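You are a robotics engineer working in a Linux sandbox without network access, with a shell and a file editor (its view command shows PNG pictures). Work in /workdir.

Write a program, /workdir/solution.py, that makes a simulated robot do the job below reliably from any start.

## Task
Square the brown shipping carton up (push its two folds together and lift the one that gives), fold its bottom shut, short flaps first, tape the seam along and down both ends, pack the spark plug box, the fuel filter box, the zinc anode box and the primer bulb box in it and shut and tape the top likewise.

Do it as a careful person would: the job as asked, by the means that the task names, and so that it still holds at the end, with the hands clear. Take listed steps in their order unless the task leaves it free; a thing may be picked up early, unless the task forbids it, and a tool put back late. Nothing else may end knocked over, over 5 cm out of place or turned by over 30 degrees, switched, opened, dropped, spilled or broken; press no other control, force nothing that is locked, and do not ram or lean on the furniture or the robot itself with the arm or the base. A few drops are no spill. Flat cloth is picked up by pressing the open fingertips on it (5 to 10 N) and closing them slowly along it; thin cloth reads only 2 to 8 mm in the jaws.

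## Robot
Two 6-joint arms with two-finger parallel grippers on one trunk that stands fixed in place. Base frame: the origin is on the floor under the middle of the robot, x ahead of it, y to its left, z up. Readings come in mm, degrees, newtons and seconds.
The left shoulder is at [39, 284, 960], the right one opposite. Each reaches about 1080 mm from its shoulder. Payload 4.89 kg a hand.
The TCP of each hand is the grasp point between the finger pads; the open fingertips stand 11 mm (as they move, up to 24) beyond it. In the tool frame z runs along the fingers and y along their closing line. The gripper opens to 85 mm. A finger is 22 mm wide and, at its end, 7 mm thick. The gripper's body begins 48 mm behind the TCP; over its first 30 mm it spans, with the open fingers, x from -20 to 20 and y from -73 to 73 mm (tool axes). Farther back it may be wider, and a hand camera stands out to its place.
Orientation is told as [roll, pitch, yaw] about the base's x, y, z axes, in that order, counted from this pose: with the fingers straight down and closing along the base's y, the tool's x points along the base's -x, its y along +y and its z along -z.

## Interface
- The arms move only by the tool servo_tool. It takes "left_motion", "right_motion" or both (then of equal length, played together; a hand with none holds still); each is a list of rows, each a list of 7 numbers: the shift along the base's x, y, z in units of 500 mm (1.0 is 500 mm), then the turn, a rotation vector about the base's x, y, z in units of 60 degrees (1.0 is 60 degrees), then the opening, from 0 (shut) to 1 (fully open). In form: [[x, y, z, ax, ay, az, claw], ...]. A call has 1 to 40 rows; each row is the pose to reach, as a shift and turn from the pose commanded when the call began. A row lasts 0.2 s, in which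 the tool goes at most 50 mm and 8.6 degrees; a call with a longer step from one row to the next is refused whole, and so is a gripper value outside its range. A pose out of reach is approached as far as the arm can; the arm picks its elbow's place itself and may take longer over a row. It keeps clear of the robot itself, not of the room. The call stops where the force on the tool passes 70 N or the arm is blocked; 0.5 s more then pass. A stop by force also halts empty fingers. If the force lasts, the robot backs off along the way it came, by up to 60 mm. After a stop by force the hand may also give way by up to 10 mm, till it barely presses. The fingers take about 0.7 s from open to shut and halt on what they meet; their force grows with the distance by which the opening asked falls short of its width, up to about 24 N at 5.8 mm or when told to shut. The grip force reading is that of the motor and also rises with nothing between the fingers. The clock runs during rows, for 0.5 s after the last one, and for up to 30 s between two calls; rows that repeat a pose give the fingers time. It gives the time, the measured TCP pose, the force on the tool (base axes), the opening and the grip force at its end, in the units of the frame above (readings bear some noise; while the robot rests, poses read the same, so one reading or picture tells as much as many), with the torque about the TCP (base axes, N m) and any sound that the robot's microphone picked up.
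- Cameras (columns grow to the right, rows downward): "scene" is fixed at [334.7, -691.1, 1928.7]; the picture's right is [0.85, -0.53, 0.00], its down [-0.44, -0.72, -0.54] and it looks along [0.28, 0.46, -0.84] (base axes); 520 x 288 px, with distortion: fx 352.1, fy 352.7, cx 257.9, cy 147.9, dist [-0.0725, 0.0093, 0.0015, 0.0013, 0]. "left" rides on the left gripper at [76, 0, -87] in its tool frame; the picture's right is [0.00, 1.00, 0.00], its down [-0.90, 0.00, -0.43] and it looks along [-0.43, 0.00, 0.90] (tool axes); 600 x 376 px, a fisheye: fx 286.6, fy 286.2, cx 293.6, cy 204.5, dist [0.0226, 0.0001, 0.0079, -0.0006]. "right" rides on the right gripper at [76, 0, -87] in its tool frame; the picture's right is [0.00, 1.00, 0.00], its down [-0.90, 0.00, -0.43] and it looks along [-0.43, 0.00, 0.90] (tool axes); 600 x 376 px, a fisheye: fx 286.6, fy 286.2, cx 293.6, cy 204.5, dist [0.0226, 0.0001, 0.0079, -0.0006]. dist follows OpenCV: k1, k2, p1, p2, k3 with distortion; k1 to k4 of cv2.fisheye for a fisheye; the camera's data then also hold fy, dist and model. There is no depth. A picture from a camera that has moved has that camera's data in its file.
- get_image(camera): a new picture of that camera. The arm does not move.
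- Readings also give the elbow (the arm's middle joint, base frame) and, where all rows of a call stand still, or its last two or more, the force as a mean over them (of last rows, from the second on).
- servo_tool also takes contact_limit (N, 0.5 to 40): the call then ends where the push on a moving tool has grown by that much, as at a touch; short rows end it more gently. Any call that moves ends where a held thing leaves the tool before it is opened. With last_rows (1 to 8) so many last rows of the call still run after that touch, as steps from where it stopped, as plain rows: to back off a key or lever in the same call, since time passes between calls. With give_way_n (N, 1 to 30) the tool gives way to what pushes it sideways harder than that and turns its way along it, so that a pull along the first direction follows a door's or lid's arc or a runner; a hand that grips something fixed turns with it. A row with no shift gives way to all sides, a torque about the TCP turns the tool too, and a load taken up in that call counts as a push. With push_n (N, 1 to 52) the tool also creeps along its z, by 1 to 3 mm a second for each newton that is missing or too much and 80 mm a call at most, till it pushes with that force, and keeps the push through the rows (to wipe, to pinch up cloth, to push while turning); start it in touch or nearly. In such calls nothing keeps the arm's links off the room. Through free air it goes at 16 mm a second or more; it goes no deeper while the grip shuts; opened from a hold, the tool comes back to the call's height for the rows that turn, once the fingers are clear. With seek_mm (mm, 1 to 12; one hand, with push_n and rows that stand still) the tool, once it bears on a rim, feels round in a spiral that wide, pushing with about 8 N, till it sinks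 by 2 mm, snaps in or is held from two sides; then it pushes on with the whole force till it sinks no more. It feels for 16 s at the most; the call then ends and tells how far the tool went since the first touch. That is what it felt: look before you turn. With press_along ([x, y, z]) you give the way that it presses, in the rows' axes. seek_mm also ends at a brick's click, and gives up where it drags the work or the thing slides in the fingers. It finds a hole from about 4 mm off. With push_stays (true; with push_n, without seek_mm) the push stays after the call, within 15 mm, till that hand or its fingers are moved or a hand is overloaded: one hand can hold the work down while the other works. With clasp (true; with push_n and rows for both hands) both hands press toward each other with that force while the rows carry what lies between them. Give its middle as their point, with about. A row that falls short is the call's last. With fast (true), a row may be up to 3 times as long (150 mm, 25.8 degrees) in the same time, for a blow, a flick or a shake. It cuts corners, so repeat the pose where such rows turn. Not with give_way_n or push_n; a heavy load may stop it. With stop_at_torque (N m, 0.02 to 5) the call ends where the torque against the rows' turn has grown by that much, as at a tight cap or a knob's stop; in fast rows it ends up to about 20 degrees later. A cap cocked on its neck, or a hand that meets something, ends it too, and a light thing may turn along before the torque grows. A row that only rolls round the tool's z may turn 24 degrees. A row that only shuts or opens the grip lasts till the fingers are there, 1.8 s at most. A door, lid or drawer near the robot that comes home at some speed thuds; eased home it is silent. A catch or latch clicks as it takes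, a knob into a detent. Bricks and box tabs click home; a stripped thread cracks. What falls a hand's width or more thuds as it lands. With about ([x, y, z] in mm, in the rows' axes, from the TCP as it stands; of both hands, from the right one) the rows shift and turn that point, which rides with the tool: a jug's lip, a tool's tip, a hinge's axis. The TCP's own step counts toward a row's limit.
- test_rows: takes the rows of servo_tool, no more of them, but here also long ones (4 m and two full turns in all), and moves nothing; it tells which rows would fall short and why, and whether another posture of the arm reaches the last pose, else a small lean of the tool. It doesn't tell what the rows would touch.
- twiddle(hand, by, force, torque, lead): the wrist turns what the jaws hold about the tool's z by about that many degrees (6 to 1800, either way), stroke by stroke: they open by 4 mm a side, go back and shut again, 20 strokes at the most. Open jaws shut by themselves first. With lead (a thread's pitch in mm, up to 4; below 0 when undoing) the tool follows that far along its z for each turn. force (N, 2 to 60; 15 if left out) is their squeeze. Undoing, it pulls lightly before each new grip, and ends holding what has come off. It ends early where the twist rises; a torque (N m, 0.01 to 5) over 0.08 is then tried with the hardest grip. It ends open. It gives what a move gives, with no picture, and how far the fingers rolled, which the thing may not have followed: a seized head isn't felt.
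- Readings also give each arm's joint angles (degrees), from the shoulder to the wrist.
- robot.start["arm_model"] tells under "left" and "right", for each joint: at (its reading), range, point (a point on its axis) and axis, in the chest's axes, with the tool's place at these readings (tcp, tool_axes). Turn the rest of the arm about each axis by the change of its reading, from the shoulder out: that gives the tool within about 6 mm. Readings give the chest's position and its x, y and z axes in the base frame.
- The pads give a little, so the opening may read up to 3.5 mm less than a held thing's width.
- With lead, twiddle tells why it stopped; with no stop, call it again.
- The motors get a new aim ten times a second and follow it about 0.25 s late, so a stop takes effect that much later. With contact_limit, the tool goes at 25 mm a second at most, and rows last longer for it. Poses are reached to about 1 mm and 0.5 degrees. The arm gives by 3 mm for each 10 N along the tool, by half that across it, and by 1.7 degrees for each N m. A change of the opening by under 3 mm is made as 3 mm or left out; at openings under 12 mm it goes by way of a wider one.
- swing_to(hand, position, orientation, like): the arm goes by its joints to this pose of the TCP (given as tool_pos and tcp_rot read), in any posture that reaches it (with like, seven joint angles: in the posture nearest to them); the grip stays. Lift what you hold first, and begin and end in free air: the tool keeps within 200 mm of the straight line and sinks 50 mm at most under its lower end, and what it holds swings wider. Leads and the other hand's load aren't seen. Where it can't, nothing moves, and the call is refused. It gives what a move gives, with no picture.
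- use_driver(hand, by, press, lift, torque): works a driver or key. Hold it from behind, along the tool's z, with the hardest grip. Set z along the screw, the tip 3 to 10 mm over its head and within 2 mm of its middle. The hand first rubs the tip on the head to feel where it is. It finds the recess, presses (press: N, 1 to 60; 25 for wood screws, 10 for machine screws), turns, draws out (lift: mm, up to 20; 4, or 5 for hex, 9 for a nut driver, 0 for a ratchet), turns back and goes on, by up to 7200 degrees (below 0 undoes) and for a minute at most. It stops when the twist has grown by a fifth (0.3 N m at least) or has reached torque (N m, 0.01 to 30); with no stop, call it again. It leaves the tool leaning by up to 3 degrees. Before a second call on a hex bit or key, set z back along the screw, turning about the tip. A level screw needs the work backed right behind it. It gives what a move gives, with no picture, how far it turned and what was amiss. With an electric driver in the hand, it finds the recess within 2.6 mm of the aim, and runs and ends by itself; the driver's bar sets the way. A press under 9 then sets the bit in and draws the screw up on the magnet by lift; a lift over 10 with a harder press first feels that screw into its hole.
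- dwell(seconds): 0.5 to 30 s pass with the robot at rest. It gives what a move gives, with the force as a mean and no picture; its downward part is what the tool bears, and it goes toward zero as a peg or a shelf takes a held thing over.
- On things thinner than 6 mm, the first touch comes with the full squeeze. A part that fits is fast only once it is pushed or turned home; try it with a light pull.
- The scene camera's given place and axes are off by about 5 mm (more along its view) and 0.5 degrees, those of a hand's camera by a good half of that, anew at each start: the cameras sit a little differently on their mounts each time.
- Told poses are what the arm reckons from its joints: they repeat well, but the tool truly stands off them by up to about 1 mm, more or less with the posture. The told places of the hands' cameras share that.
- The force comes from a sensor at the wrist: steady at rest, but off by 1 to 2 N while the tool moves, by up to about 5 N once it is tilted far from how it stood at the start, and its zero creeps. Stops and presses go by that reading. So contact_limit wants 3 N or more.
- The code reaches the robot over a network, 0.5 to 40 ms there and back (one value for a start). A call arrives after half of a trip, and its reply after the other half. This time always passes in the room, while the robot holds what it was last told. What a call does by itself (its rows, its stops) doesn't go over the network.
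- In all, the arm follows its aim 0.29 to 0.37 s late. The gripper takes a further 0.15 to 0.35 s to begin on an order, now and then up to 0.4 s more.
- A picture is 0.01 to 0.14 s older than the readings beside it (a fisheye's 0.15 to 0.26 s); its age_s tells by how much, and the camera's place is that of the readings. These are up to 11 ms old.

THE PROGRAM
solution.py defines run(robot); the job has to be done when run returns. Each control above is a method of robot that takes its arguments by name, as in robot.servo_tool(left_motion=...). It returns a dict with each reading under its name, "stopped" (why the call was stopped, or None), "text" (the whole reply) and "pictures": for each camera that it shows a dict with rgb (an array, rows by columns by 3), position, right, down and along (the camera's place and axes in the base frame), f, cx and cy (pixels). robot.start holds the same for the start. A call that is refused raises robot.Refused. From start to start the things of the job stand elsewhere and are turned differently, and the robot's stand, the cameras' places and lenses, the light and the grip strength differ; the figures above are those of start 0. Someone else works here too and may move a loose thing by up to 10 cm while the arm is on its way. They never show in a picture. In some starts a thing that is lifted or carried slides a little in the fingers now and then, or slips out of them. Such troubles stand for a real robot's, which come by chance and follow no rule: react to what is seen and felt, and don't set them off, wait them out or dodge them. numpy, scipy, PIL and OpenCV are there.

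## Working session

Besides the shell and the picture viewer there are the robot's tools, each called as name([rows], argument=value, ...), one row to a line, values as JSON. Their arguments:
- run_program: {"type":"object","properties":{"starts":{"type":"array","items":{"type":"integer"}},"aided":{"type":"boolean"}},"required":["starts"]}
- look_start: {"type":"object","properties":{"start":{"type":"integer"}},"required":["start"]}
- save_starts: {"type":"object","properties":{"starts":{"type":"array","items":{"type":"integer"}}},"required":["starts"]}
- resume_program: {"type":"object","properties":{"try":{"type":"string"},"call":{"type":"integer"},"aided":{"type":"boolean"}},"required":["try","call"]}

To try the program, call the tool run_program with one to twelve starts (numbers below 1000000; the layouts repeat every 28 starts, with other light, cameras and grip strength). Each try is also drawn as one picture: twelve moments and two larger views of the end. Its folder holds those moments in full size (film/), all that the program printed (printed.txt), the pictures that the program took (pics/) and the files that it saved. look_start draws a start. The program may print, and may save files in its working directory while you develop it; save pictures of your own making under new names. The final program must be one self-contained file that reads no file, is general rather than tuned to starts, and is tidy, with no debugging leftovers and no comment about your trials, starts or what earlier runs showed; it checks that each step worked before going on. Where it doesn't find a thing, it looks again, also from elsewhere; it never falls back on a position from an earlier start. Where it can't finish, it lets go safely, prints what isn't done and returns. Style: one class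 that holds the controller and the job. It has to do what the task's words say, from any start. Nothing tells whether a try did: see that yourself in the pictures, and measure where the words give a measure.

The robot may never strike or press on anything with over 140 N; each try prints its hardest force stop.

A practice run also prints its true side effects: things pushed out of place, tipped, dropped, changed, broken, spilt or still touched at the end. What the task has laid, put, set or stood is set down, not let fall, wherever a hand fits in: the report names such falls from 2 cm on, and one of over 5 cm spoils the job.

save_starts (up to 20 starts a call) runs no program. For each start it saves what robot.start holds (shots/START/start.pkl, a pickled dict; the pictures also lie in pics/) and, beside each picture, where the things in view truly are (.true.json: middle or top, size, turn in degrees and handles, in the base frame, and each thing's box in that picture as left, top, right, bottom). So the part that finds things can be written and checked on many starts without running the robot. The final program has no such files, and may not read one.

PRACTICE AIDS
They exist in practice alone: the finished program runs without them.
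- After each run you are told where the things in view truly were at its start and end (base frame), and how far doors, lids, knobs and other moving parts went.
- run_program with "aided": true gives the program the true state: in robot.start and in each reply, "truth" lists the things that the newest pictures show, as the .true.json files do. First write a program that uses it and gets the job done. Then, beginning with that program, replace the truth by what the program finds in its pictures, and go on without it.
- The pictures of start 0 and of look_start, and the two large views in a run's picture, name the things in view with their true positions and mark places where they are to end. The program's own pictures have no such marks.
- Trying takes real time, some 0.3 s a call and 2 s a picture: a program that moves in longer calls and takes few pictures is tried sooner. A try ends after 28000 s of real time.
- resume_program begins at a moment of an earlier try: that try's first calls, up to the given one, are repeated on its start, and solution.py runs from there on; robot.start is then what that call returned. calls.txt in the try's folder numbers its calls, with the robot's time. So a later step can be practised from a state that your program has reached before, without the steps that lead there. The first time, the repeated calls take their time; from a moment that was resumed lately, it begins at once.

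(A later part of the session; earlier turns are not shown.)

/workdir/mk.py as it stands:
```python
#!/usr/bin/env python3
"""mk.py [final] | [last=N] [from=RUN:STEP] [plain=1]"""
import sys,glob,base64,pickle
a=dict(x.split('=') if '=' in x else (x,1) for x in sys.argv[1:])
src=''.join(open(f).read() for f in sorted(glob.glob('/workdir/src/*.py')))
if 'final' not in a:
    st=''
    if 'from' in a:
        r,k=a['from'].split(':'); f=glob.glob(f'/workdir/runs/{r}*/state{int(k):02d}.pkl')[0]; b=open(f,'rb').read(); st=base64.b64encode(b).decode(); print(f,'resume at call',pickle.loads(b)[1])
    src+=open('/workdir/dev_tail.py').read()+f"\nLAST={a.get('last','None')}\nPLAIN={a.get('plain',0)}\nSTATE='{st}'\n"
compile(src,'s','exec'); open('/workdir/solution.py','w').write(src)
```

```bash
cd /workdir && wc -l src/*.py dev_tail.py mk.py && cat src/a_head.py src/b_ctrl.py
```

```text
  238 src/a_head.py
  153 src/b_ctrl.py
  152 src/c_see.py
  527 src/d_job.py
   71 dev_tail.py
   11 mk.py
 1152 total
"""Squares up a flat carton, tapes its bottom, packs four boxes and tapes its top.

Millimetres, degrees and newtons, in the base frame. A pose is (point, axes, opening), a
place is (middle, axes). The carton's first axis runs along its seam toward the left hand.
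"""
import itertools
import re

import cv2
import numpy as np
from scipy import ndimage
from scipy.spatial.transform import Rotation

HANDS = {"left": 1, "right": -1}
UP = np.array([0.0, 0.0, 1.0])
TABLE = 740.0
CLEAR = 1040.0                      # a hand at this height passes over everything
REACH = 890.0                       # of an upright hand, from the foot of its arm
WRIST, WRIST_ASIDE = 242.0, 133.0   # wrist behind the TCP, and beside the arm's plane
CAMERA = np.array([76.0, 0.0, -87.0])

# The carton on its way: its outer size, and where the middle of that lies from the middle of
# its walls. The hinges of the walls are 220 by 150 apart, and the flaps are 75 long.
FLAT = (372.0, 251.0, 10.0)
LYING = (227.0, 251.0, 157.0), (0.0, 0.0, 0.0)
STANDING = (227.0, 157.0, 251.0), (0.0, 0.0, 0.0)
BOTTOM_UP = (227.0, 157.0, 180.0), (0.0, 0.0, -35.5)
ON_ITS_SIDE = (227.0, 180.0, 157.0), (0.0, 35.5, 0.0)
UPRIGHT = (227.0, 157.0, 180.0), (0.0, 0.0, 35.5)
SHUT = (227.0, 157.0, 109.0), (0.0, 0.0, 0.0)
HINGE, LID = 51.0, 54.5             # the long flaps' hinges and shut faces, over that middle
SQUARE, ASKEW = 91.0, 125.0         # the seam's headings for rolling over and for taping
BOXES = {"spark plug box": ("yellow", (92.0, 50.0, 28.0)),
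         "fuel filter box": ("blue", (80.0, 42.0, 40.0)),
         "zinc anode box": ("green", (75.0, 48.0, 30.0)),
         "primer bulb box": ("red", (90.0, 45.0, 42.0))}

# The tape gun lying on its side: x toward the roller, z up, origin in its middle.
GUN_HEIGHT = 29.0
ROLL = np.array([36.0, 9.0, 27.0])
ROLLER = np.array([141.0, -50.0, 0.0])
HANDLE, HANDLE_SIZE = np.array([-83.5, -18.0, 0.0]), (139.0, 22.0, 34.0)
GUN_GRIP = np.array([-55.0, -18.0, 0.0])
GUN_OUTLINE = np.array([(-153, -30, 0), (-153, -6, 0), (10, 62, 0), (62, 62, 0), (153, -5, 0),
                        (153, -62, 0)])

# Hue, its tolerance, and the chroma at which a colour begins to count and counts fully.
COLOURS = {"brown": (64, 10, 0.08, 0.32), "orange": (66, 10, 0.55, 0.8),
           "yellow": (83, 7, 0.15, 0.7), "red": (31, 12, 0.2, 0.8),
           "green": (170, 18, 0.08, 0.38), "blue": (240, 15, 0.12, 0.55)}


def vec(*values):
    return np.array(values, float)


def unit(v):
    return v / np.linalg.norm(v, axis=-1, keepdims=True)


def cos(angle):
    return np.cos(np.radians(angle))


def sin(angle):
    return np.sin(np.radians(angle))


def turn(axis, angle):
    return Rotation.from_rotvec(np.multiply.outer(angle, axis), degrees=True).as_matrix()


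def level(azimuth):
    return vec(cos(azimuth), sin(azimuth), 0)


def heading(v):
    return np.degrees(np.arctan2(v[1], v[0]))


def wrap(angle, period=360):
    return (angle + period / 2) % period - period / 2


def at_height(point, z):
    return vec(point[0], point[1], z)


def tool(z, x):
    """Tool axes with the fingers along z and the camera on the side of x."""
    z = unit(z)
    x = unit(x - z * (x @ z))
    return np.column_stack([x, np.cross(z, x), z])


def leaning(toward, angle):
    """Direction of the fingers of a hand that leans that way from upright."""
    return -UP * cos(angle) - toward * sin(angle)


def by_tip(tip, axes, opening):
    """The pose that puts the middle of the fingertips at tip."""
    beyond = 0.86 * np.sqrt(57 ** 2 - (42.5 * opening - 4.5) ** 2) - 25.5
    return tip - axes[:, 2] * beyond, axes, opening


def shifted(pose, by):
    return (pose[0] + by, *pose[1:])


def footprint(place, size, offset=(0, 0)):
    corners = vec((1, 1), (-1, 1), (-1, -1), (1, -1)) * size[:2] / 2 + offset[:2]
    return place[0][:2] + corners @ place[1][:2, :2].T


def hull(*polygons):
    return cv2.convexHull(np.vstack(polygons).astype(np.float32))[:, 0]


def overlap(one, other):
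    return cv2.intersectConvexConvex(hull(one), hull(other))[0]


def angle_between(one, other):
    return np.degrees(Rotation.from_matrix(one @ other.T).magnitude())


def within(frame, place):
    """A place as seen from a pose or from another place."""
    return (place[0] - frame[0]) @ frame[1], frame[1].T @ place[1]


def outside(frame, place):
    """The inverse of within."""
    return frame[0] + frame[1] @ place[0], frame[1] @ place[1]


def between(one, other, share):
    """A place on the table that far on the way from one to the other."""
    angle = wrap(heading(other[1][:, 0]) - heading(one[1][:, 0]))
    return one[0] + (other[0] - one[0]) * share, turn(UP, angle * share) @ one[1]


def project(view, points):
    """Pixels of points in a fisheye picture."""
    local = (points - view["position"]) @ np.array([view["right"], view["down"], view["along"]]).T
    radius = np.hypot(local[..., 0], local[..., 1]) + 1e-9
    angle = np.arctan2(radius, local[..., 2])
    bent = angle * np.polyval([*view["dist"][::-1], 1], angle ** 2)
    return (local[..., :2] * (bent / radius)[..., None] * (view["f"], view["fy"])
            + (view["cx"], view["cy"]))


def sample(view, image, points):
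    """Values of an image at points in the room; nan where they are out of sight."""
    pixels = np.moveaxis(project(view, points)[..., ::-1], -1, 0)
    return ndimage.map_coordinates(image, pixels, order=1, cval=np.nan)


def plan_grid(xs, ys, z):
    return np.stack(np.broadcast_arrays(xs[:, None], ys[None, :], z), -1).astype(float)


def tint(view, colour):
    """How much each pixel is of this colour, from 0 to 1."""
    hue, tolerance, low, high = COLOURS[colour]
    off = np.abs(wrap(view["hue"] - hue))
    return (np.clip((view["chroma"] - low) / (high - low), 0, 1)
            * np.clip(2 - off / tolerance, 0, 1))


def outline(size, eye, middle=(0, 0, 0)):
    """Points and outward normals on the outline of a cuboid seen from eye, in its own axes."""
    half, eye = np.array(size) / 2, eye - middle
    points, normals = [], []
    for k, a, b in itertools.product(range(3), (-1, 1), (-1, 1)):
        i, j = (k + 1) % 3, (k + 2) % 3
        if (a * eye[i] > half[i]) != (b * eye[j] > half[j]):
            edge = np.zeros((int(np.clip(size[k] / 8, 2, 20)), 3))
            edge[:, k] = np.linspace(-0.85, 0.85, len(edge)) * half[k]
            edge[:, i], edge[:, j] = a * half[i], b * half[j]
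            normal = unit(np.cross(np.eye(3)[k], edge - eye))
            points.append(edge + middle)
            normals.append(normal * np.sign(a * normal[0, i] + b * normal[0, j]))
    return np.vstack(points), np.vstack(normals)


def circle(middle, radius):
    normals = np.array([level(a) for a in range(0, 360, 10)])
    return middle + radius * normals, normals


def align(view, model, place, span, finest=0.4, axis=2):
    """Shifts a place across one of its axes and turns it about that axis until the model's
    edges lie on those in the picture. The model gives (mask, points, normals) for an eye.
    Returns the place and the share of the visible edges that were found."""
    middle, axes = place
    across = np.delete(np.eye(3), axis, 0)
    tries = np.array(list(itertools.product((0, -0.5, 0.5, -1, 1), repeat=3)))
    while span > finest:
        edges = model((view["position"] - middle) @ axes)
        size = np.mean([np.linalg.norm(p @ across.T, axis=1).mean() for _, p, _ in edges])
        middles = middle + tries[:, :2] * span @ across @ axes.T
        turned = axes @ turn(np.eye(3)[axis], np.degrees(tries[:, 2] * span / size))
        width = max(span, np.linalg.norm(view["position"] - middle) / 120)
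        depths = vec(-1, -0.5, 0.5, 1)[:, None, None] * width
        steps = []
        for mask, points, normals in edges:
            probes = np.einsum("tij,dpj->tdpi", turned, points + depths * normals)
            seen = sample(view, mask, probes + middles[:, None, None])
            steps.append(seen[:, :2].mean(1) - seen[:, 2:].mean(1))
        steps = np.hstack(steps)
        best = np.nan_to_num(steps).sum(1).argmax()
        middle, axes = middles[best], turned[best]
        span *= 0.6
    visible = np.isfinite(steps[best])
    return (middle, axes), (steps[best] > 0.3).sum() / max(visible.sum(), len(visible) / 2)


def align_any_way(view, model, middle, span, period):
    """As align, for a thing on the table whose turn isn't known."""
    rough = [align(view, model, (middle, turn(UP, a)), span, span / 4)
             for a in range(0, period, 20)]
    return align(view, model, max(rough, key=lambda fit: fit[1])[0], span / 3)


def cuboid(mask, size, middle=(0, 0, 0), skew=0):
    """The model of a cuboid; with a skew, its top lies back along its first axis."""
    def edges(eye):
        points, normals = outline(size, eye + (skew * eye[2], 0, 0), middle)
        return [(mask, points - points[:, 2:] * (skew, 0, 0), normals)]
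    return edges


def gun_model(view, handle=True):
    red, orange = tint(view, "red"), tint(view, "orange")
    hub = [(red, *circle(ROLL, 35.5)), (1 - orange, *circle(ROLL, 36.5))]
    return lambda eye: hub + [(red, *outline(HANDLE_SIZE, eye, HANDLE))] * handle


class Packer:
    """Moves the two arms, reads the hands' cameras and does the job."""

    def __init__(self, robot):
        self.robot = robot
        self.now = dict(robot.start)
        self.aim = {hand: (*self.pose(hand), 1.0) for hand in HANDS}
        self.foot = {hand: vec(*self.now["chest position"]) + self.now["arm_model"][hand]["point"][0]
                     for hand in HANDS}
        self.held = {}                  # for each hand, the place of its load in the tool's axes
        self.views, self.white, self.aside = {}, {}, {}
        self.edge = self.gun = self.gun_home = self.flat = self.carton = self.shape = None
        self.flat_spot = self.work_spot = self.table_view = self.hub = None
        self.boxes, self.packed = {}, {}

    # Moving

    def note(self, reply):
        self.now.update(reply)
        return reply

    def pose(self, hand):
        turned = Rotation.from_euler("xyz", self.now[hand + "_tcp_rot"], degrees=True)
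        return vec(*self.now[hand + "_tool_pos"]), turned.as_matrix() * (-1, 1, -1)

    def force(self, hand):
        return vec(*self.now[hand + "_ft_force"])

    def width(self, hand):
        return self.now[hand + "_grip_width"]

    def distance(self, hand, point):
        return np.linalg.norm((point - self.foot[hand])[:2])

    def wrist_roll(self, hand, pose):
        """The angle of the arm's last joint at a pose; it can't pass half a turn."""
        wrist = (pose[0] - WRIST * pose[1][:, 2] - self.foot[hand])[:2]
        aside = np.degrees(np.arcsin(min(WRIST_ASIDE / np.linalg.norm(wrist), 1)))
        return heading(level(heading(wrist) + 90 + HANDS[hand] * aside) @ pose[1][:, 1::-1])

    def line(self, hand, start, goal, step):
        """The straight way between two poses, turning to the side that the wrist allows, as a
        function of the share gone, and the number of rows that it needs."""
        swing = Rotation.from_matrix(goal[1] @ start[1].T).as_rotvec(degrees=True)

        def way(share):
            return (start[0] + (goal[0] - start[0]) * share,
                    turn(swing, share) @ start[1] @ turn(UP, spin * share), goal[2])

        spin, angle = 0, np.linalg.norm(swing)
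        if angle > 20:
            shares = np.linspace(0, 1, 13)
            roll = np.unwrap([self.wrist_roll(hand, way(s)) for s in shares], period=360)[-1]
            spin = wrap(roll) - roll
            angle = 12 * max(angle_between(way(s)[1], way(s + 1 / 12)[1]) for s in shares[:-1])
        return way, int(np.ceil(max(np.linalg.norm(goal[0] - start[0]) / step, angle / 8, 0.5)))

    def move(self, step=48, rest=0, limit=None, **ways):
        """Takes the named hands to a pose each, or through lists of poses in step with each
        other. With a limit it ends at a touch, and tells whether there was one."""
        ways = {hand: [self.aim[hand], *(way if isinstance(way, list) else [way])]
                for hand, way in ways.items()}
        rows = []
        for legs in zip(*(zip(way, way[1:]) for way in ways.values())):
            lines = {hand: self.line(hand, *leg, step) for hand, leg in zip(ways, legs)}
            count = max(needed for _, needed in lines.values())
            rows += [{hand: way(k / count) for hand, (way, _) in lines.items()}
                     for k in range(1, count + 1)]
        rows += rows[-1:] * rest
        for first in range(0, len(rows), 40):
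            others = {hand: pose for hand, pose in self.aim.items() if hand not in ways}
            stop = self.send(rows[first:first + 40], limit)
            if not stop:
                continue
            if "as much as was asked" in stop:
                if others and any(self.missed(hand, pose) > 1 for hand, pose in others.items()):
                    self.move(**others)
                return True
            if "left the tool" not in stop or any(hand in stop for hand in self.held):
                raise RuntimeError(stop)
            left = rows[first + int(re.search(r"row (\d+)", stop)[1]) - 1:]
            self.move(**others) if others else None
            return self.move(step, 0, limit, **{hand: [row[hand] for row in left] for hand in ways})
        return False

    def missed(self, hand, pose):
        return np.linalg.norm(self.pose(hand)[0] - pose[0])

    def send(self, rows, limit):
        """Plays up to 40 rows of poses, and tells why they were stopped."""
        call = {"contact_limit": limit} if limit else {}
        for hand in rows[0]:
            start, axes, _ = self.aim[hand]
            call[hand + "_motion"] = [
                [*((point - start) / 500).tolist(),
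                 *(Rotation.from_matrix(turned @ axes.T).as_rotvec(degrees=True) / 60).tolist(),
                 float(opening)] for point, turned, opening in (row[hand] for row in rows)]
        stop = self.note(self.robot.servo_tool(**call))["stopped"]
        self.aim.update(rows[-1])
        self.views = {}
        short = 0
        for hand, pose in self.aim.items():
            off = max(self.missed(hand, pose) - 0.7 * np.linalg.norm(self.force(hand)),
                      2 * angle_between(self.pose(hand)[1], pose[1])
                      - 5 * np.linalg.norm(self.now[hand + "_moment"]))
            if stop or off > 3:
                self.aim[hand] = (*self.pose(hand), pose[2])
                short = max(short, off)
        if short > 20 and not stop:
            raise RuntimeError("a hand can't get there")
        return stop

    def nudge(self, hand, by, **options):
        return self.move(**{hand: shifted(self.aim[hand], by)}, **options)

    def grip(self, hand, opening):
        self.move(rest=2, **{hand: (*self.aim[hand][:2], opening)})

    def lower(self, depth, *hands, limit=3):
        """Lowers hands slowly until one of them touches something."""
        return self.move(step=2.5, limit=limit,
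                         **{hand: shifted(self.aim[hand], -depth * UP) for hand in hands})

    def press(self, force, free):
        """Brings the downward push of hands to a force; free has their readings out of touch."""
        for _ in range(8):
            lack = {hand: force - (self.force(hand) - zero)[2] for hand, zero in free.items()}
            if max(np.abs(list(lack.values()))) < 2:
                return
            self.move(rest=1, **{hand: shifted(self.aim[hand], -0.4 * lack[hand] * UP)
                                 for hand in free})
        raise RuntimeError("there is nothing firm under the fingers")

    def travel(self, **goals):
        """Takes hands to their poses by way of a height at which nothing stands."""
        self.move(rest=1, **{hand: [shifted(pose, UP * max(CLEAR - pose[0][2], 0))
                                    for pose in (self.aim[hand], goal)] + [goal]
                             for hand, goal in goals.items()})

    def holding(self, hand, place):
        """The pose that brings the hand's load to a place."""
        axes = place[1] @ self.held[hand][1].T
        return place[0] - axes @ self.held[hand][0], axes, 0

    def viewpoint(self, x, y):
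        """The pose with the camera high above that spot, looking down and ahead."""
        axes = tool(leaning(level(180), 8), level(180))
        return vec(x, y, 1260) - axes @ CAMERA, axes, 1

    def parked(self, hand):
        return self.viewpoint(540, 400 * HANDS[hand])
```

```bash
cd /workdir && cat src/c_see.py
```

```text
    # Seeing

    def look(self, hand):
        """A picture with the hue and chroma of its pixels, the table counting as white."""
        if hand not in self.views:
            view = dict(self.note(self.robot.get_image(camera=hand))["pictures"][hand])
            view["position"] = vec(*view["position"])
            self.views[hand] = self.develop(hand, view)
        return self.views[hand]

    def develop(self, hand, view):
        rgb = cv2.GaussianBlur(view["rgb"].astype(np.float32), (0, 0), 0.6)
        spots = plan_grid(np.arange(500, 1000, 8), np.arange(-650, 400, 8), TABLE)
        ground = np.stack([sample(view, rgb[..., c], spots).ravel() for c in range(3)], 1)
        ground = ground[np.isfinite(ground[:, 0])]
        if hand not in self.white:
            grey = ground[(ground.max(1) < 250) & (ground.min(1) > 0.7 * ground.max(1))]
            self.white[hand] = np.median(grey / grey.mean(1, keepdims=True), 0)
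        rgb /= self.white[hand]
        rgb /= np.percentile(rgb.mean(2), 85)
        red, green, blue = np.moveaxis(np.log(rgb + 0.04), 2, 0)
        warm, yellow = red - green, (red + green) / 2 - blue
        view["light"] = rgb.max(2)
        view["hue"] = np.degrees(np.arctan2(yellow, warm))
        view["chroma"] = np.hypot(warm, yellow) * np.clip(view["light"] / 0.09 - 1, 0, 1)
        if hand not in self.aside:
            self.aside[hand] = self.camera_error(hand, view)
        view["position"] = view["position"] - self.aside[hand] * vec(*view["right"])
        return view

    def camera_error(self, hand, view):
        """How far sideways of their true place the two open fingers appear."""
        point, axes = self.pose(hand)
        dark = np.clip((0.6 - view["light"]) / 0.2, 0, 1)
        half = plan_grid(np.arange(-12, 20), np.arange(25, 70, 0.5), 0)[..., ::-1]
        shifts = np.arange(-7, 7, 0.2)
        misfit = []
        for shift in shifts:
            one, other = (sample(view, dark, point + (half * (1, side, 1) + (0, shift, 0)) @ axes.T)
                          for side in (1, -1))
            misfit.append(np.abs(one - other).mean())
        return shifts[np.argmin(misfit)]

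    def find_table_edge(self, view):
        xs = np.arange(480.0, 800.0, 2)
        light = sample(view, view["light"], plan_grid(xs, np.arange(-700, 400, 5), TABLE))
        rise = np.nanmean(np.clip(light[6:] - light[:-6], -0.3, 0.3), 1)
        return xs[3 + np.nanargmax(rise)]

    def patches(self, view, mask, z, size, count=1):
        """The spots over the table around which there is most of a mask."""
        spots = plan_grid(np.arange(self.edge - 20, self.edge + 500, 4), np.arange(-880, 540, 4), z)
        cover = np.nan_to_num(sample(view, mask, spots))
        if self.gun is not None:
            local = (spots - self.gun[0]) @ self.gun[1]
            cover[(np.abs(local[..., 0]) < 175) & (np.abs(local[..., 1]) < 80)] = 0
        cover = ndimage.gaussian_filter(cover, size / 12)
        for _ in range(count):
            best = np.unravel_index(cover.argmax(), cover.shape)
            if cover[best] > 0.08:
                yield spots[best]
            cover[np.linalg.norm(spots - spots[best], axis=2) < 1.5 * size] = 0

    def find_gun(self, view):
        self.gun = None
        red = tint(view, "red")
        ringed = red * ndimage.maximum_filter(tint(view, "orange"), 25)
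        for spot in self.patches(view, ringed, TABLE + GUN_HEIGHT + ROLL[2], 60, 2):
            places = [(spot - turn(UP, a) @ ROLL, turn(UP, a)) for a in range(0, 360, 5)]
            along = HANDLE + np.linspace(-60, 60, 12)[:, None] * vec(1, 0, 0)
            place = max(places, key=lambda p: np.nansum(sample(view, red, p[0] + along @ p[1].T)))
            place, found = align(view, gun_model(view), place, 10)
            if found > 0.6:
                self.gun = place
                return place
        return None

    def find_flat_carton(self, view):
        """Its first axis points to the fold that is nearer to the slots in the upper layer."""
        brown = tint(view, "brown")
        for spot in self.patches(view, brown, TABLE + FLAT[2] / 2, 260):
            (middle, axes), found = align_any_way(view, cuboid(brown, FLAT), spot, 40, 180)
            if found > 0.65:
                depth = []
                for side in (1, -1):
                    strip = plan_grid(side * np.arange(15, 56), np.r_[-115:-65:5, 70:120:5], 5)
                    light = np.nanmedian(sample(view, view["light"], middle + strip @ axes.T), 1)
                    depth.append(1 - light.min() / np.median(light))
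                return middle, axes @ turn(UP, 0 if depth[0] > depth[1] else 180)
        return None

    def find_carton(self, view):
        """The opened carton, in the shape that it should have by now."""
        brown = tint(view, "brown")
        middle, axes = self.carton
        skews = (0.24, 0.12, 0.36) if self.shape == LYING else (0,)
        for spot in itertools.chain([middle], self.patches(view, brown, middle[2], 220)):
            for angle in (0, -25, 25):
                place, found = max((align(view, cuboid(brown, *self.shape, skew),
                                          (spot, turn(UP, angle) @ axes), 30) for skew in skews),
                                   key=lambda fit: fit[1])
                if found > 0.7:
                    return place
        return None

    @staticmethod
    def whole_box(view, colour, spot):
        """The colour's mask with the labels of the box at that spot filled in, and its middle."""
        mask = tint(view, colour)
        ring = project(view, circle(spot, 100)[0]).astype(np.int32)
        near = cv2.fillPoly(np.zeros(mask.shape, np.uint8), [ring], 1)
        parts, _ = ndimage.label((mask > 0.4) & (near > 0), np.ones((3, 3)))
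        areas = np.bincount(parts.ravel(), minlength=2)
        areas[0] = 0
        pixels = np.argwhere(areas[parts] > areas.max() / 12)[:, ::-1].astype(np.int32)
        if len(pixels) < 10:
            return mask, spot
        filled = cv2.fillConvexPoly(np.zeros_like(near), cv2.convexHull(pixels), 1)
        mask = np.maximum(mask, cv2.erode(filled, np.ones((3, 3), np.uint8)))
        spots = spot + plan_grid(np.arange(-100, 100, 3), np.arange(-100, 100, 3), 0)
        inside = sample(view, filled.astype(float), spots) > 0.5
        return mask, spots[inside].mean(0) if inside.any() else spot

    def find_box(self, view, name):
        """Place and size of a box, whichever face it lies on; its first axis is the longer."""
        colour, (long, wide, high) = BOXES[name]
        fits = []
        for spot in self.patches(view, tint(view, colour), TABLE + high / 2, 70, 3):
            mask, spot = self.whole_box(view, colour, spot)
            for size, odds in (((long, wide, high), 0.15), ((long, high, wide), 0),
                               ((wide, high, long), 0)):
                place, found = align_any_way(view, cuboid(mask, size),
                                             at_height(spot, TABLE + size[2] / 2), 8, 180)
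                fits.append((found + odds, place, size))
                if found + odds > 1:
                    return place, size
        found, place, size = max(fits, key=lambda fit: fit[0], default=(0, None, None))
        return (place, size) if found > 0.75 else None

    def search(self, hand, name, finder, near):
        """Looks at a spot and around it from one viewpoint after another, until the finder
        makes out the thing."""
        for offset in ((-170, 0), (-70, 130), (-70, -130), (-270, 0), (0, 0)):
            way = near[:2] + offset - self.foot[hand][:2]
            pose = self.viewpoint(*self.foot[hand][:2] + unit(way) * min(np.linalg.norm(way), 700))
            if self.missed(hand, pose) > 5:
                self.travel(**{hand: pose})
            found = finder(self.look(hand))
            if found is not None:
                return found
        raise RuntimeError(f"the {name} is not to be seen")
```

```bash
cd /workdir && cat src/d_job.py
```

```text
    # Making room

    def survey(self):
        self.travel(left=self.viewpoint(610, 130), right=self.viewpoint(610, -420))
        self.edge = self.find_table_edge(self.look("left"))
        self.search("right", "tape gun", self.find_gun, vec(780, -420))
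        self.flat = self.search("right", "flat carton", self.find_flat_carton, vec(780, -420))
        self.choose_spots()

    def choose_spots(self):
        """Where to square the carton and where to pack it: on the table, beside the tape gun
        and within reach of both hands."""
        beside_gun = (self.gun[0] + GUN_OUTLINE @ self.gun[1].T)[:, 1].max()
        self.flat_spot = (vec(max(735, self.edge + 115), max(beside_gun + 271, -200),
                              TABLE + FLAT[2] / 2), turn(UP, 90))
        x = np.clip(self.edge + 88, 720, 810)
        reached = self.foot["left"][1] + 38 - np.sqrt(900 ** 2 - (x - self.foot["left"][0]) ** 2)
        self.work_spot = vec(x, max(reached, beside_gun + 225, -150), TABLE)

    def in_the_way(self, outline_):
        """Whether a patch of the table is needed for the carton and the hands that work it."""
        work = self.work_spot, turn(UP, SQUARE)
        zones = [footprint(work, vec(407, 337))]
        if self.carton is None:
            zones += [footprint(between(self.flat, self.flat_spot, share), vec(*FLAT) + 30)
                      for share in np.linspace(0, 1, 6)]
            zones += [footprint(self.flat_spot, vec(370, 190), vec(185, 35)),
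                      footprint(self.flat_spot, vec(280, 280), vec(140, 0))]
        return any(overlap(outline_, zone) > 0 for zone in zones)

    def other_boxes(self, name):
        return [footprint(place, vec(*size)) for other, (place, size) in self.boxes.items()
                if other != name]

    def free_spot(self, name):
        """The nearest place on the bare table where a box is out of the way and easy to take."""
        (middle, _), size = self.boxes[name]
        spots = plan_grid(np.arange(self.edge + 55, 930, 15), np.arange(60, 455, 15), middle[2])
        places = [(spot, turn(UP, angle)) for spot in spots.reshape(-1, 3) for angle in (0, 90)
                  if self.distance("left", spot) < REACH - 20]
        for gap in (40, 25):
            for place in sorted(places, key=lambda p: np.linalg.norm(p[0] - middle)):
                room = footprint(place, vec(*size) + 2 * gap)
                if not (self.in_the_way(footprint(place, vec(*size) + 20))
                        or any(overlap(room, other) for other in self.other_boxes(name))):
                    return place
        raise RuntimeError(f"there is no room for the {name}")

    def find_boxes(self):
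        for name in BOXES:
            if name not in self.packed:
                self.boxes[name] = self.search("left", name, lambda v, n=name: self.find_box(v, n),
                                               vec(780, 130))

    def clear_table(self):
        for _ in range(14):
            self.find_boxes()
            misplaced = [name for name, (place, size) in self.boxes.items()
                         if self.in_the_way(footprint(place, vec(*size))) or not self.grasp(name)]
            if not misplaced:
                return
            name = min(misplaced, key=lambda n: self.distance("left", self.boxes[n][0][0])
                       + (0 if self.grasp(n) else 500))
            if self.pick_box(name):
                self.put_box(name, self.free_spot(name))
        raise RuntimeError("the boxes stay in the way")

    def drag(self, start, goal, contacts, force):
        """Presses shut fingers on a thing, at spots given in its own axes, and slides it."""
        ways = {}
        for hand, contact in contacts.items():
            tips = [outside(between(start, goal, share), (contact, np.eye(3)))[0]
                    for share in np.linspace(0, 1, 7)]
            far = max(tips, key=lambda tip, h=hand: self.distance(h, tip))
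            slope = np.clip((self.distance(hand, far) - REACH + 20) / WRIST, 0.1, 0.62)
            home = heading(self.foot[hand] - far)
            axes = tool(leaning(level(home), np.degrees(np.arcsin(slope))),
                        level(home - 90 * HANDS[hand]))
            ways[hand] = [by_tip(tip + 7 * slope * UP, axes, 0) for tip in tips]
        self.travel(**{hand: shifted(way[0], 60 * UP) for hand, way in ways.items()})
        free = {hand: self.force(hand) for hand in ways}
        if self.move(limit=4, **{hand: shifted(way[0], 4 * UP) for hand, way in ways.items()}):
            raise RuntimeError("something is under the fingers")
        self.press(force, free)
        self.move(step=10, **{hand: [shifted(pose, self.aim[hand][0] - way[0][0]) for pose in way]
                              for hand, way in ways.items()})
        self.move(**{hand: shifted(self.aim[hand], 60 * UP) for hand in ways})

    # Boxes

    def grasp(self, name):
        """A pose that takes a box across its width with room for the fingers, if there is one."""
        (middle, axes), size = self.boxes[name]
        poses = []
        for ahead, side in itertools.product((12, 0), (1, -1)):
            tip = at_height(middle + side * ahead * axes[:, 0], TABLE + max(7, size[2] - 26))
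            pose = by_tip(tip, tool(-UP, side * axes[:, 0]), size[1] / 85)
            fingers = footprint(pose, vec(28, size[1] + 44))
            if (self.distance("left", tip) < REACH + 15 and abs(self.wrist_roll("left", pose)) < 165
                    and not any(overlap(fingers, other) for other in self.other_boxes(name))):
                poses.append((*pose[:2], (size[1] + 16) / 85))
        return poses[0] if poses else None

    def pick_box(self, name):
        """Lifts a box. Where it can't be taken, draws it toward free room and returns False."""
        for _ in range(4):
            place, size = self.boxes[name]
            pose = self.grasp(name)
            if not pose:
                way = self.free_spot(name)[0] - place[0]
                goal = place[0] + unit(way) * min(np.linalg.norm(way), 160), place[1]
                self.drag(place, goal, {"left": size[2] / 2 * UP}, 5)
                return False
            over = (at_height(pose[0], TABLE + 140), *pose[1:])
            if self.missed("left", over) < 15 and angle_between(over[1], self.aim["left"][1]) < 15:
                break
            self.travel(left=over)
            seen = self.find_box(self.look("left"), name)
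            if seen is None:
                return False
            self.boxes[name] = seen
        else:
            return False
        self.move(left=(at_height(pose[0], TABLE + size[2] + 45), *pose[1:]))
        if self.move(left=pose, step=4, limit=4):
            self.nudge("left", 4 * UP)
            if self.aim["left"][0][2] - 20 > TABLE + size[2] - 8:
                self.nudge("left", 60 * UP)
                return False
        self.grip("left", 0)
        if abs(self.width("left") - size[1] + 1) > 5:
            self.grip("left", pose[2])
            self.nudge("left", 60 * UP)
            return False
        middle, axes = within(self.pose("left"), place)
        self.held["left"] = middle * (1, 0, 1), np.diag([1, -1, -1])
        self.nudge("left", 62 * UP, step=20)
        return True

    def put_box(self, name, place):
        ways = [self.holding("left", (place[0], turn(UP, angle) @ place[1])) for angle in (0, 180)]
        pose = min(ways, key=lambda way: abs(self.wrist_roll("left", way)))
        self.move(left=[shifted(pose, 62 * UP), shifted(pose, 20 * UP)], step=30)
        self.set_down("left", 30, (self.boxes[name][1][1] + 16) / 85)
        self.nudge("left", 60 * UP)

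    def set_down(self, hand, depth, opening):
        if not self.lower(depth, hand):
            raise RuntimeError("there is nothing to set the load on")
        del self.held[hand]
        self.grip(hand, opening)

    def pack(self, name):
        """The boxes go into the carton in two stacks, the hand's camera toward the middle."""
        self.locate_carton()
        self.travel(right=self.parked("right"))
        for _ in range(6):
            if self.pick_box(name):
                break
            self.find_boxes()
        else:
            raise RuntimeError(f"the {name} can't be taken")
        size = self.boxes[name][1]
        side = (1, -1, -1, 1)[len(self.packed)]
        below = 7 + sum(high for at, high in self.packed.values() if at == side)
        place = outside(self.carton, (vec(50 * side, 0, below + size[2] / 2 - LID),
                                      turn(UP, 90 + 90 * side)))
        pose = self.holding("left", place)
        self.travel(left=(at_height(pose[0], 990), *pose[1:]))
        if self.move(left=shifted(pose, 12 * UP), limit=4):
            raise RuntimeError(f"the {name} meets something on its way in")
        self.set_down("left", 24, (size[1] + 9) / 85)
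        self.packed[name] = side, size[2]
        del self.boxes[name]
        self.move(left=(at_height(pose[0], CLEAR), *self.aim["left"][1:]), step=30)

    # Squaring and carrying the carton

    def lay_ready(self):
        """Slides the flat carton to its spot."""
        for _ in range(8):
            self.travel(left=self.parked("left"))
            self.flat = self.search("right", "flat carton", self.find_flat_carton, self.flat[0])
            angle = angle_between(self.flat[1], self.flat_spot[1])
            if np.linalg.norm(self.flat[0] - self.flat_spot[0]) < 15 and angle < 5:
                return
            goal = between(self.flat, self.flat_spot, min(1, 50 / max(angle, 1)))

            def awkward(contact, places=(self.flat, goal)):
                arms = [axes @ contact for _, axes in places]
                beyond = max(self.distance(hand, middle + side * arm) - REACH - 90
                             for hand, side in HANDS.items() for (middle, _), arm in zip(places, arms))
                return 3 * max(beyond, 0) - min(*(arm[1] for arm in arms), 110) - np.hypot(*contact[:2])

            rim = [vec(u, v, 0) for u in range(-160, 161, 40) for v in range(-100, 101, 25)]
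            contact = min(rim, key=awkward)
            self.drag(self.flat, goal, {hand: side * contact + 7 * UP
                                        for hand, side in HANDS.items()}, 8)
            self.flat = goal
        raise RuntimeError("the flat carton doesn't slide to its spot")

    def square_up(self):
        """Pushes the two folds together and lifts the right one. Then presses the carton well
        past square, as its creases keep only a part of any bend."""
        self.lay_ready()
        table = dict.fromkeys(HANDS, 0.0)

        def finger(hand, u, z, lean, inset, opening):
            axes = tool(leaning(vec(HANDS[hand], 0, 0), lean), vec(0, 1, 0))
            tip = vec(u, 0, z + table[hand] - FLAT[2] / 2) + inset * axes[:, 1]
            return by_tip(*outside(self.flat, (tip, axes)), opening)

        def left(u, z=0, lean=12):
            """The shut fingers' inner edge is at u, and their lowest one z over the table."""
            return finger("left", u, z + 14 * sin(lean), lean, 7, 0)

        def right(u, z, lean=25):
            """The outer finger's inner edge is at u and z; the other one hovers over the card."""
            return finger("right", u, z, lean, 12, 0.28)

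        def pressed(angle):
            return right(-40 - 150 * cos(angle), 150 * sin(angle), 8)

        self.travel(left=left(200, 60), right=right(-200, 60))
        self.move(left=left(200, 22), right=right(-200, 25))
        for hand, pose in (("left", left(200)), ("right", right(-200, 3))):
            touched = self.lower(27, hand)
            table[hand] = self.pose(hand)[0][2] - pose[0][2]
            if not touched or abs(table[hand]) > 3:
                raise RuntimeError("the table beside the folds is not free")
        self.move(left=left(200), right=right(-200, 9.5))
        self.move(left=left(181), right=right(-181, 9.5), step=3, rest=1)
        if (self.force("left") - self.force("right")) @ self.flat[1][:, 0] < 5:
            raise RuntimeError("the folds are not between the fingers")
        self.move(right=right(-180, 34.5), step=4, rest=1)
        self.move(left=left(177), right=right(-176, 34.5), step=1, rest=3)
        angles = (20, 30, 45, 60, 75, 85)
        self.move(left=[left(183, 1, min(1.15 * angle, 50)) for angle in angles],
                  right=[right(-35 - 145 * cos(a), 3.5 + 145 * sin(a)) for a in angles], step=8)
        self.move(right=[pressed(87), pressed(90)], rest=1)
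        self.nudge("left", self.flat[1] @ (110, 0, 110))
        self.move(right=[pressed(angle) for angle in range(92, 135, 3)], rest=2)
        self.move(right=[pressed(angle) for angle in range(128, 79, -4)])
        self.nudge("right", self.flat[1] @ (-15, 0, 40), step=8)
        self.shape, self.carton = LYING, outside(self.flat, (vec(50, 0, 73.5), np.eye(3)))
        try:
            self.locate_carton()
        except RuntimeError:
            self.carton = None
            raise

    def locate_carton(self):
        self.travel(left=self.parked("left"),
                    right=self.viewpoint(*self.carton[0][:2] + (-170, 0)))
        self.carton = self.search("right", "carton", self.find_carton, self.carton[0])

    @staticmethod
    def clasp(key):
        """Both hands' poses at the end walls, for the carton's middle and heading, the lean of
        the hands toward the robot and their gap from the walls."""
        middle, (azimuth, lean, gap) = key[:3], key[3:]
        along, ahead = level(azimuth), leaning(level(azimuth + 90), lean)
        poses = {}
        for hand, side in HANDS.items():
            axes = tool(ahead * sin(50) - side * along * cos(50), side * along)
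            poses[hand] = middle + side * (112.5 + gap) * along + axes @ (11, 0, -19), axes, 0.65
        return poses

    def sweep(self, *keys, **options):
        steps = []
        for one, other in zip(keys, keys[1:]):
            count = max(int(np.ceil(np.max(np.abs(other - one) / (20, 20, 20, 5, 6, 6)))), 1)
            steps += [self.clasp(key) for key in np.linspace(one, other, count + 1)[1:]]
        return self.move(**{hand: [step[hand] for step in steps] for hand in HANDS}, **options)

    def carry(self, azimuth, shape):
        """Takes the carton between both hands to the work spot; where it is to get another
        shape, rolls it over forward by a quarter turn on the way."""
        self.locate_carton()
        rolls = shape != self.shape
        middle = at_height(self.work_spot, TABLE + shape[0][2] / 2 - shape[1][2])
        middle[0] += 20 * (azimuth == ASKEW)
        start = vec(*self.carton[0], heading(self.carton[1][:, 0]), 55 if rolls else 30, -4)
        goal = vec(*middle, azimuth, -35 if rolls else 30, -4)
        up, apart = np.eye(6)[2], np.eye(6)[5]
        self.travel(**self.clasp(start + 140 * up + 48 * apart))
        self.move(**self.clasp(start + 48 * apart))
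        free = self.force("left") - self.force("right")
        self.sweep(start + 48 * apart, start, rest=2)
        if (self.force("left") - self.force("right") - free) @ level(start[3]) < 12:
            raise RuntimeError("the carton is not between the hands")
        height = 900 if rolls else start[2] + 12
        self.sweep(start, start + (height - start[2]) * up, goal + (height - goal[2]) * up,
                   goal + 10 * up)
        self.shape, self.carton = shape, (middle, turn(UP, azimuth))
        self.lower(22, *HANDS)
        goal[2] += self.pose("left")[0][2] - self.clasp(goal)["left"][0][2]
        self.sweep(goal, goal + 36 * apart, goal + 44 * apart + 140 * up)

    # Folding

    def at_carton(self, axes, opening, u, v, z):
        """The pose with the fingertips at a spot, all in the carton's axes, z over the hinges."""
        return by_tip(*outside(self.carton, (vec(u, v, z + HINGE), axes)), opening)

    def fold_shut(self):
        """Folds the short flaps, then the long ones, and leaves the left hand holding both."""
        self.locate_carton()
        along, across, _ = np.eye(3)

        def left(*spot, opening=0.5):
            return self.at_carton(tool(leaning(along, 35), along), opening, *spot)

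        def right(*spot):
            return self.at_carton(tool(-UP, across), 1, *spot)

        def on_flap(angle, radius, off):
            return radius * sin(angle) - off * cos(angle), radius * cos(angle) + off * sin(angle)

        def pinch(angle, opening=0, back=0, sink=0):
            flap = -leaning(across, angle)
            axes = tool(-flap * cos(48) - along * sin(48), along)
            point = vec(90, -75, HINGE - sink) + 58 * flap - axes @ (0, 0, back)
            return (*outside(self.carton, (point - 1.7 * np.cross(flap, along), axes)), opening)

        def on_far_flap(angle):
            inward, z = on_flap(angle, 48, 3.5)
            return right(-20, inward - 86, z)

        def on_near_flap(angle):
            inward, z = on_flap(angle, 48, 3.5)
            return left(60, 50.4 - inward, z + 6.3, opening=0.58)

        self.travel(left=left(135, 0, 110), right=right(-82.5, 0, 110))
        free_right = self.force("right")
        self.move(left=left(135, 0, 45), right=right(-82.5, 0, 45))
        angles = range(-5, 95, 6)
        self.move(left=[left(110 - d, 0, z - 3.5) for d, z in (on_flap(a, 44, 10.5) for a in angles)],
                  right=[right(d - 67.5, 0, z - 3.5)
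                         for d, z in (on_flap(min(a, 88), 46, 3.5) for a in angles)])
        self.move(right=right(0, 0, 3), step=8)
        self.move(right=right(0, 0, -8), step=4, rest=1)

        self.move(left=[left(90, 0, 110), pinch(0, 0.5, 75)])
        self.move(left=pinch(0, 0.5), step=20)
        self.grip("left", 0)
        if not 1.5 < self.width("left") < 7:
            raise RuntimeError("the long flap is not between the fingers")
        self.move(left=[pinch(a, sink=3) for a in (0, 0, 4, 8, 12, *range(15, 46, 5))])
        self.move(right=right(0, 5, 75))
        self.move(left=[pinch(a, sink=2) for a in (50, 55, 60)])
        self.move(right=shifted(on_far_flap(60), 45 * UP))
        self.move(right=on_far_flap(60), step=15)
        self.move(left=[pinch(60, 0.3)] * 2 + [pinch(60, 0.3, 70)])
        self.move(right=[on_far_flap(a) for a in range(65, 91, 5)], rest=1)
        self.press(11, {"right": free_right})

        self.move(left=[left(120, 30, 120, opening=0.58), shifted(on_near_flap(-10), 60 * UP)])
        free_left = self.force("left")
        self.move(left=[on_near_flap(a) for a in range(-10, 86, 5)])
        self.move(left=left(60, 2, 5, opening=0.58), step=3, rest=1)
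        self.move(right=right(-20, -38, 120))
        self.press(13, {"left": free_left})

    # Taping

    def gun_grasp(self, place, opening):
        axes = tool(vec(1, 0, -1), vec(1, 0, 1))
        return (*outside(place, (GUN_GRIP, axes)), opening)

    def gun_aloft(self, azimuth):
        """A pose in free air on the right, where the gun can be swung round."""
        return vec(600, -500, 1090), tool(-UP, level(azimuth)), 0

    def pick_gun(self):
        for _ in range(4):
            over = shifted(self.gun_grasp(self.gun, 0.6), 130 * UP)
            if self.missed("right", over) < 15:
                break
            self.travel(right=over)
            view, last = self.look("right"), self.gun
            if self.find_gun(view) is None:
                self.search("right", "tape gun", self.find_gun, last[0])
        self.move(right=shifted(self.gun_grasp(self.gun, 0.6), 50 * UP))
        if self.move(right=self.gun_grasp(self.gun, 0.6), limit=6):
            raise RuntimeError("the fingers don't get down beside the gun's handle")
        self.grip("right", 0)
        if abs(self.width("right") - HANDLE_SIZE[1]) > 4:
            raise RuntimeError("the gun's handle is not between the fingers")
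        self.held["right"] = within(self.gun_grasp(self.gun, 0), self.gun)
        self.hub = self.hub_in_hand(), self.held["right"]
        self.nudge("right", 80 * UP, step=15)
        self.move(right=[shifted(self.aim["right"], 150 * UP),
                         self.gun_aloft(heading(self.gun[1][:, 0]))])

    def hub_in_hand(self):
        view = self.look("right")
        place = outside(self.pose("right"), self.held["right"])
        place, found = align(view, gun_model(view, False), place, 12, 0.2, axis=1)
        if found < 0.4:
            raise RuntimeError("the gun is not as it should be in the hand")
        return within(self.pose("right"), outside(place, (ROLL, np.eye(3))))[0]

    def check_gun(self):
        """Follows how the gun has turned and slid between the pads, by its roll's hub."""
        first_hub, first = self.hub
        before = ROLL - GUN_GRIP
        now = before + (self.hub_in_hand() - first_hub) @ first[1]
        along = np.sqrt(now[0] ** 2 + now[2] ** 2 - before[2] ** 2)
        angle = heading(vec(along, before[2])) - heading(now[::2])
        axes = turn(vec(0, 1, 0), angle)
        slid = GUN_GRIP + axes @ (vec(along - before[0], 0, 0) - GUN_GRIP)
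        self.held["right"] = outside(first, (slid, axes))
        return angle

    def put_gun_back(self):
        self.move(right=[shifted(self.aim["right"], UP * max(1090 - self.aim["right"][0][2], 0)),
                         self.gun_aloft(ASKEW + 100),
                         self.gun_aloft(heading(self.gun[1][:, 0]))], rest=1)
        self.check_gun()
        pose = self.holding("right", self.gun)
        self.move(right=[shifted(pose, 230 * UP), shifted(pose, 25 * UP)], step=30)
        self.set_down("right", 40, 0.6)
        self.nudge("right", 130 * UP)

    def gun_at(self, u, z, slant):
        """The pose with the gun's roller over the seam, z above the lid, the gun slanting back."""
        along = vec(1, 0, 0)
        axes = tool(vec(0, 1, 0), leaning(-along, slant))
        return self.holding("right", outside(self.carton, (vec(u, 0, z + LID) - axes @ ROLLER, axes)))

    def hold_aside(self):
        """Moves the left hand off the seam and holds the carton down beside it."""
        for away in (-50, -42, -35, -28):
            axes = tool(leaning(level(away), 35), vec(0, -1, 0))
            pose = self.at_carton(axes, 0, 10, -58, 14)
            if self.distance("left", pose[0] - WRIST * pose[1][:, 2]) < REACH - 10:
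                break
        lifted = shifted(self.aim["left"], 25 * UP)
        self.move(left=[lifted, shifted(lifted, self.carton[1] @ (30, -50, 30)),
                        shifted(pose, 40 * UP), pose], rest=1)
        free = self.force("left")
        self.nudge("left", -9 * UP, step=4, rest=1)
        self.press(11, {"left": free})

    def tape(self):
        """Rolls the tape up the right end, along the seam and down the left end, and cuts it."""
        slants, free = (35, 0, -30, -60), []
        aloft = self.gun_aloft(ASKEW + 100)
        self.move(right=aloft)
        for slant in slants[::-1]:
            self.move(right=(aloft[0], *self.gun_at(0, 0, slant)[1:]), rest=2)
            free.append(self.force("right") @ self.carton[1])
        self.move(right=[shifted(self.gun_at(-175, -60, 35), 100 * UP), self.gun_at(-145, -60, 35)],
                  rest=1)
        self.check_gun()
        off, heard = np.zeros(2), []

        def roll(*spots):
            poses = []
            for u, z, facing, slant in spots:
                normal = vec(sin(facing), cos(facing))
                lever = (turn(UP, slant) @ (196, 32, 0))[:2]
                give = 0.3 * np.eye(2) + 4.7e-5 * np.outer(lever, lever)
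                poses.append(self.gun_at(*vec(u, z) + off - 4 * give @ normal, slant))
            self.move(right=poses, rest=1)
            zero = [np.interp(slant, slants[::-1], part) for part in np.transpose(free)]
            push = (self.force("right") @ self.carton[1] - zero)[::2] @ normal
            off[:] += 0.7 * normal * (normal @ give @ normal) * np.clip(push - 4, -3, 6)
            heard.append(self.now["text"])

        def round_corner(side, facings, slant):
            for facing in facings:
                roll((side * 108.5 + 17 * sin(facing), 17 * cos(facing) - 5, facing, slant))

        roll(*[(u, -60, -90, 35) for u in (-140, -135, -130, -125.5)])
        roll((-125.5, -60, -90, 35))
        for heights in (range(-55, -29, 5), range(-25, -4, 5)):
            roll(*[(-125.5, z, -90, 35) for z in heights])
        self.check_gun()
        round_corner(-1, range(-75, 1, 15), 35)
        roll(*[(u, 12, 0, 35) for u in (-104, -100, -95)])
        for spots in (range(-90, -39, 10), range(-30, 11, 10)):
            self.check_gun()
            roll(*[(u, 12, 0, 0.35 * (10 - u)) for u in spots])
        self.hold_aside()
        for spots in (range(15, 41, 5), range(45, 71, 5), range(75, 101, 5)):
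            self.check_gun()
            roll(*[(u, 12, 0, (10 - u) / 1.5) for u in spots])
        round_corner(1, range(0, 91, 15), -60)
        for heights in ((-10, -15), range(-20, -41, -5), range(-45, -61, -5)):
            roll(*[(125.5, z, 90, -60) for z in heights])
        for slant in range(-55, -29, 5):
            roll((125.5, -60, 90, slant))
            if "snap" in heard[-1]:
                break
        self.move(right=self.gun_at(150, -66, slant), step=5)
        self.move(right=self.gun_at(200, -40, -45), step=15)
        self.nudge("left", 60 * UP)
        self.travel(left=self.parked("left"))

    # The job

    def steps(self):
        return [("find the things", self.survey),
                ("make room for the carton", self.clear_table),
                ("square the carton up", self.square_up),
                ("stand the carton bottom up", lambda: self.carry(SQUARE, STANDING)),
                ("turn the carton for taping", lambda: self.carry(ASKEW, STANDING)),
                ("fold the bottom shut", self.fold_shut),
                ("take the gun", self.pick_gun),
                ("tape the bottom", self.tape),
                ("put the gun back", self.put_gun_back),
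                ("lay the carton on its side", self.on_side),
                ("stand the carton upright", lambda: self.carry(SQUARE, UPRIGHT)),
                *[(f"pack the {name}", lambda name=name: self.pack(name)) for name in BOXES],
                ("turn the carton for taping", lambda: self.carry(ASKEW, UPRIGHT)),
                ("fold the top shut", self.fold_shut),
                ("take the gun", self.pick_gun),
                ("tape the top", self.tape),
                ("put the gun back", self.put_gun_back),
                ("clear the hands", lambda: self.travel(left=self.parked("left"), right=self.parked("right")))]

    def on_side(self):
        self.shape = BOTTOM_UP
        self.carry(SQUARE, ON_ITS_SIDE)
```

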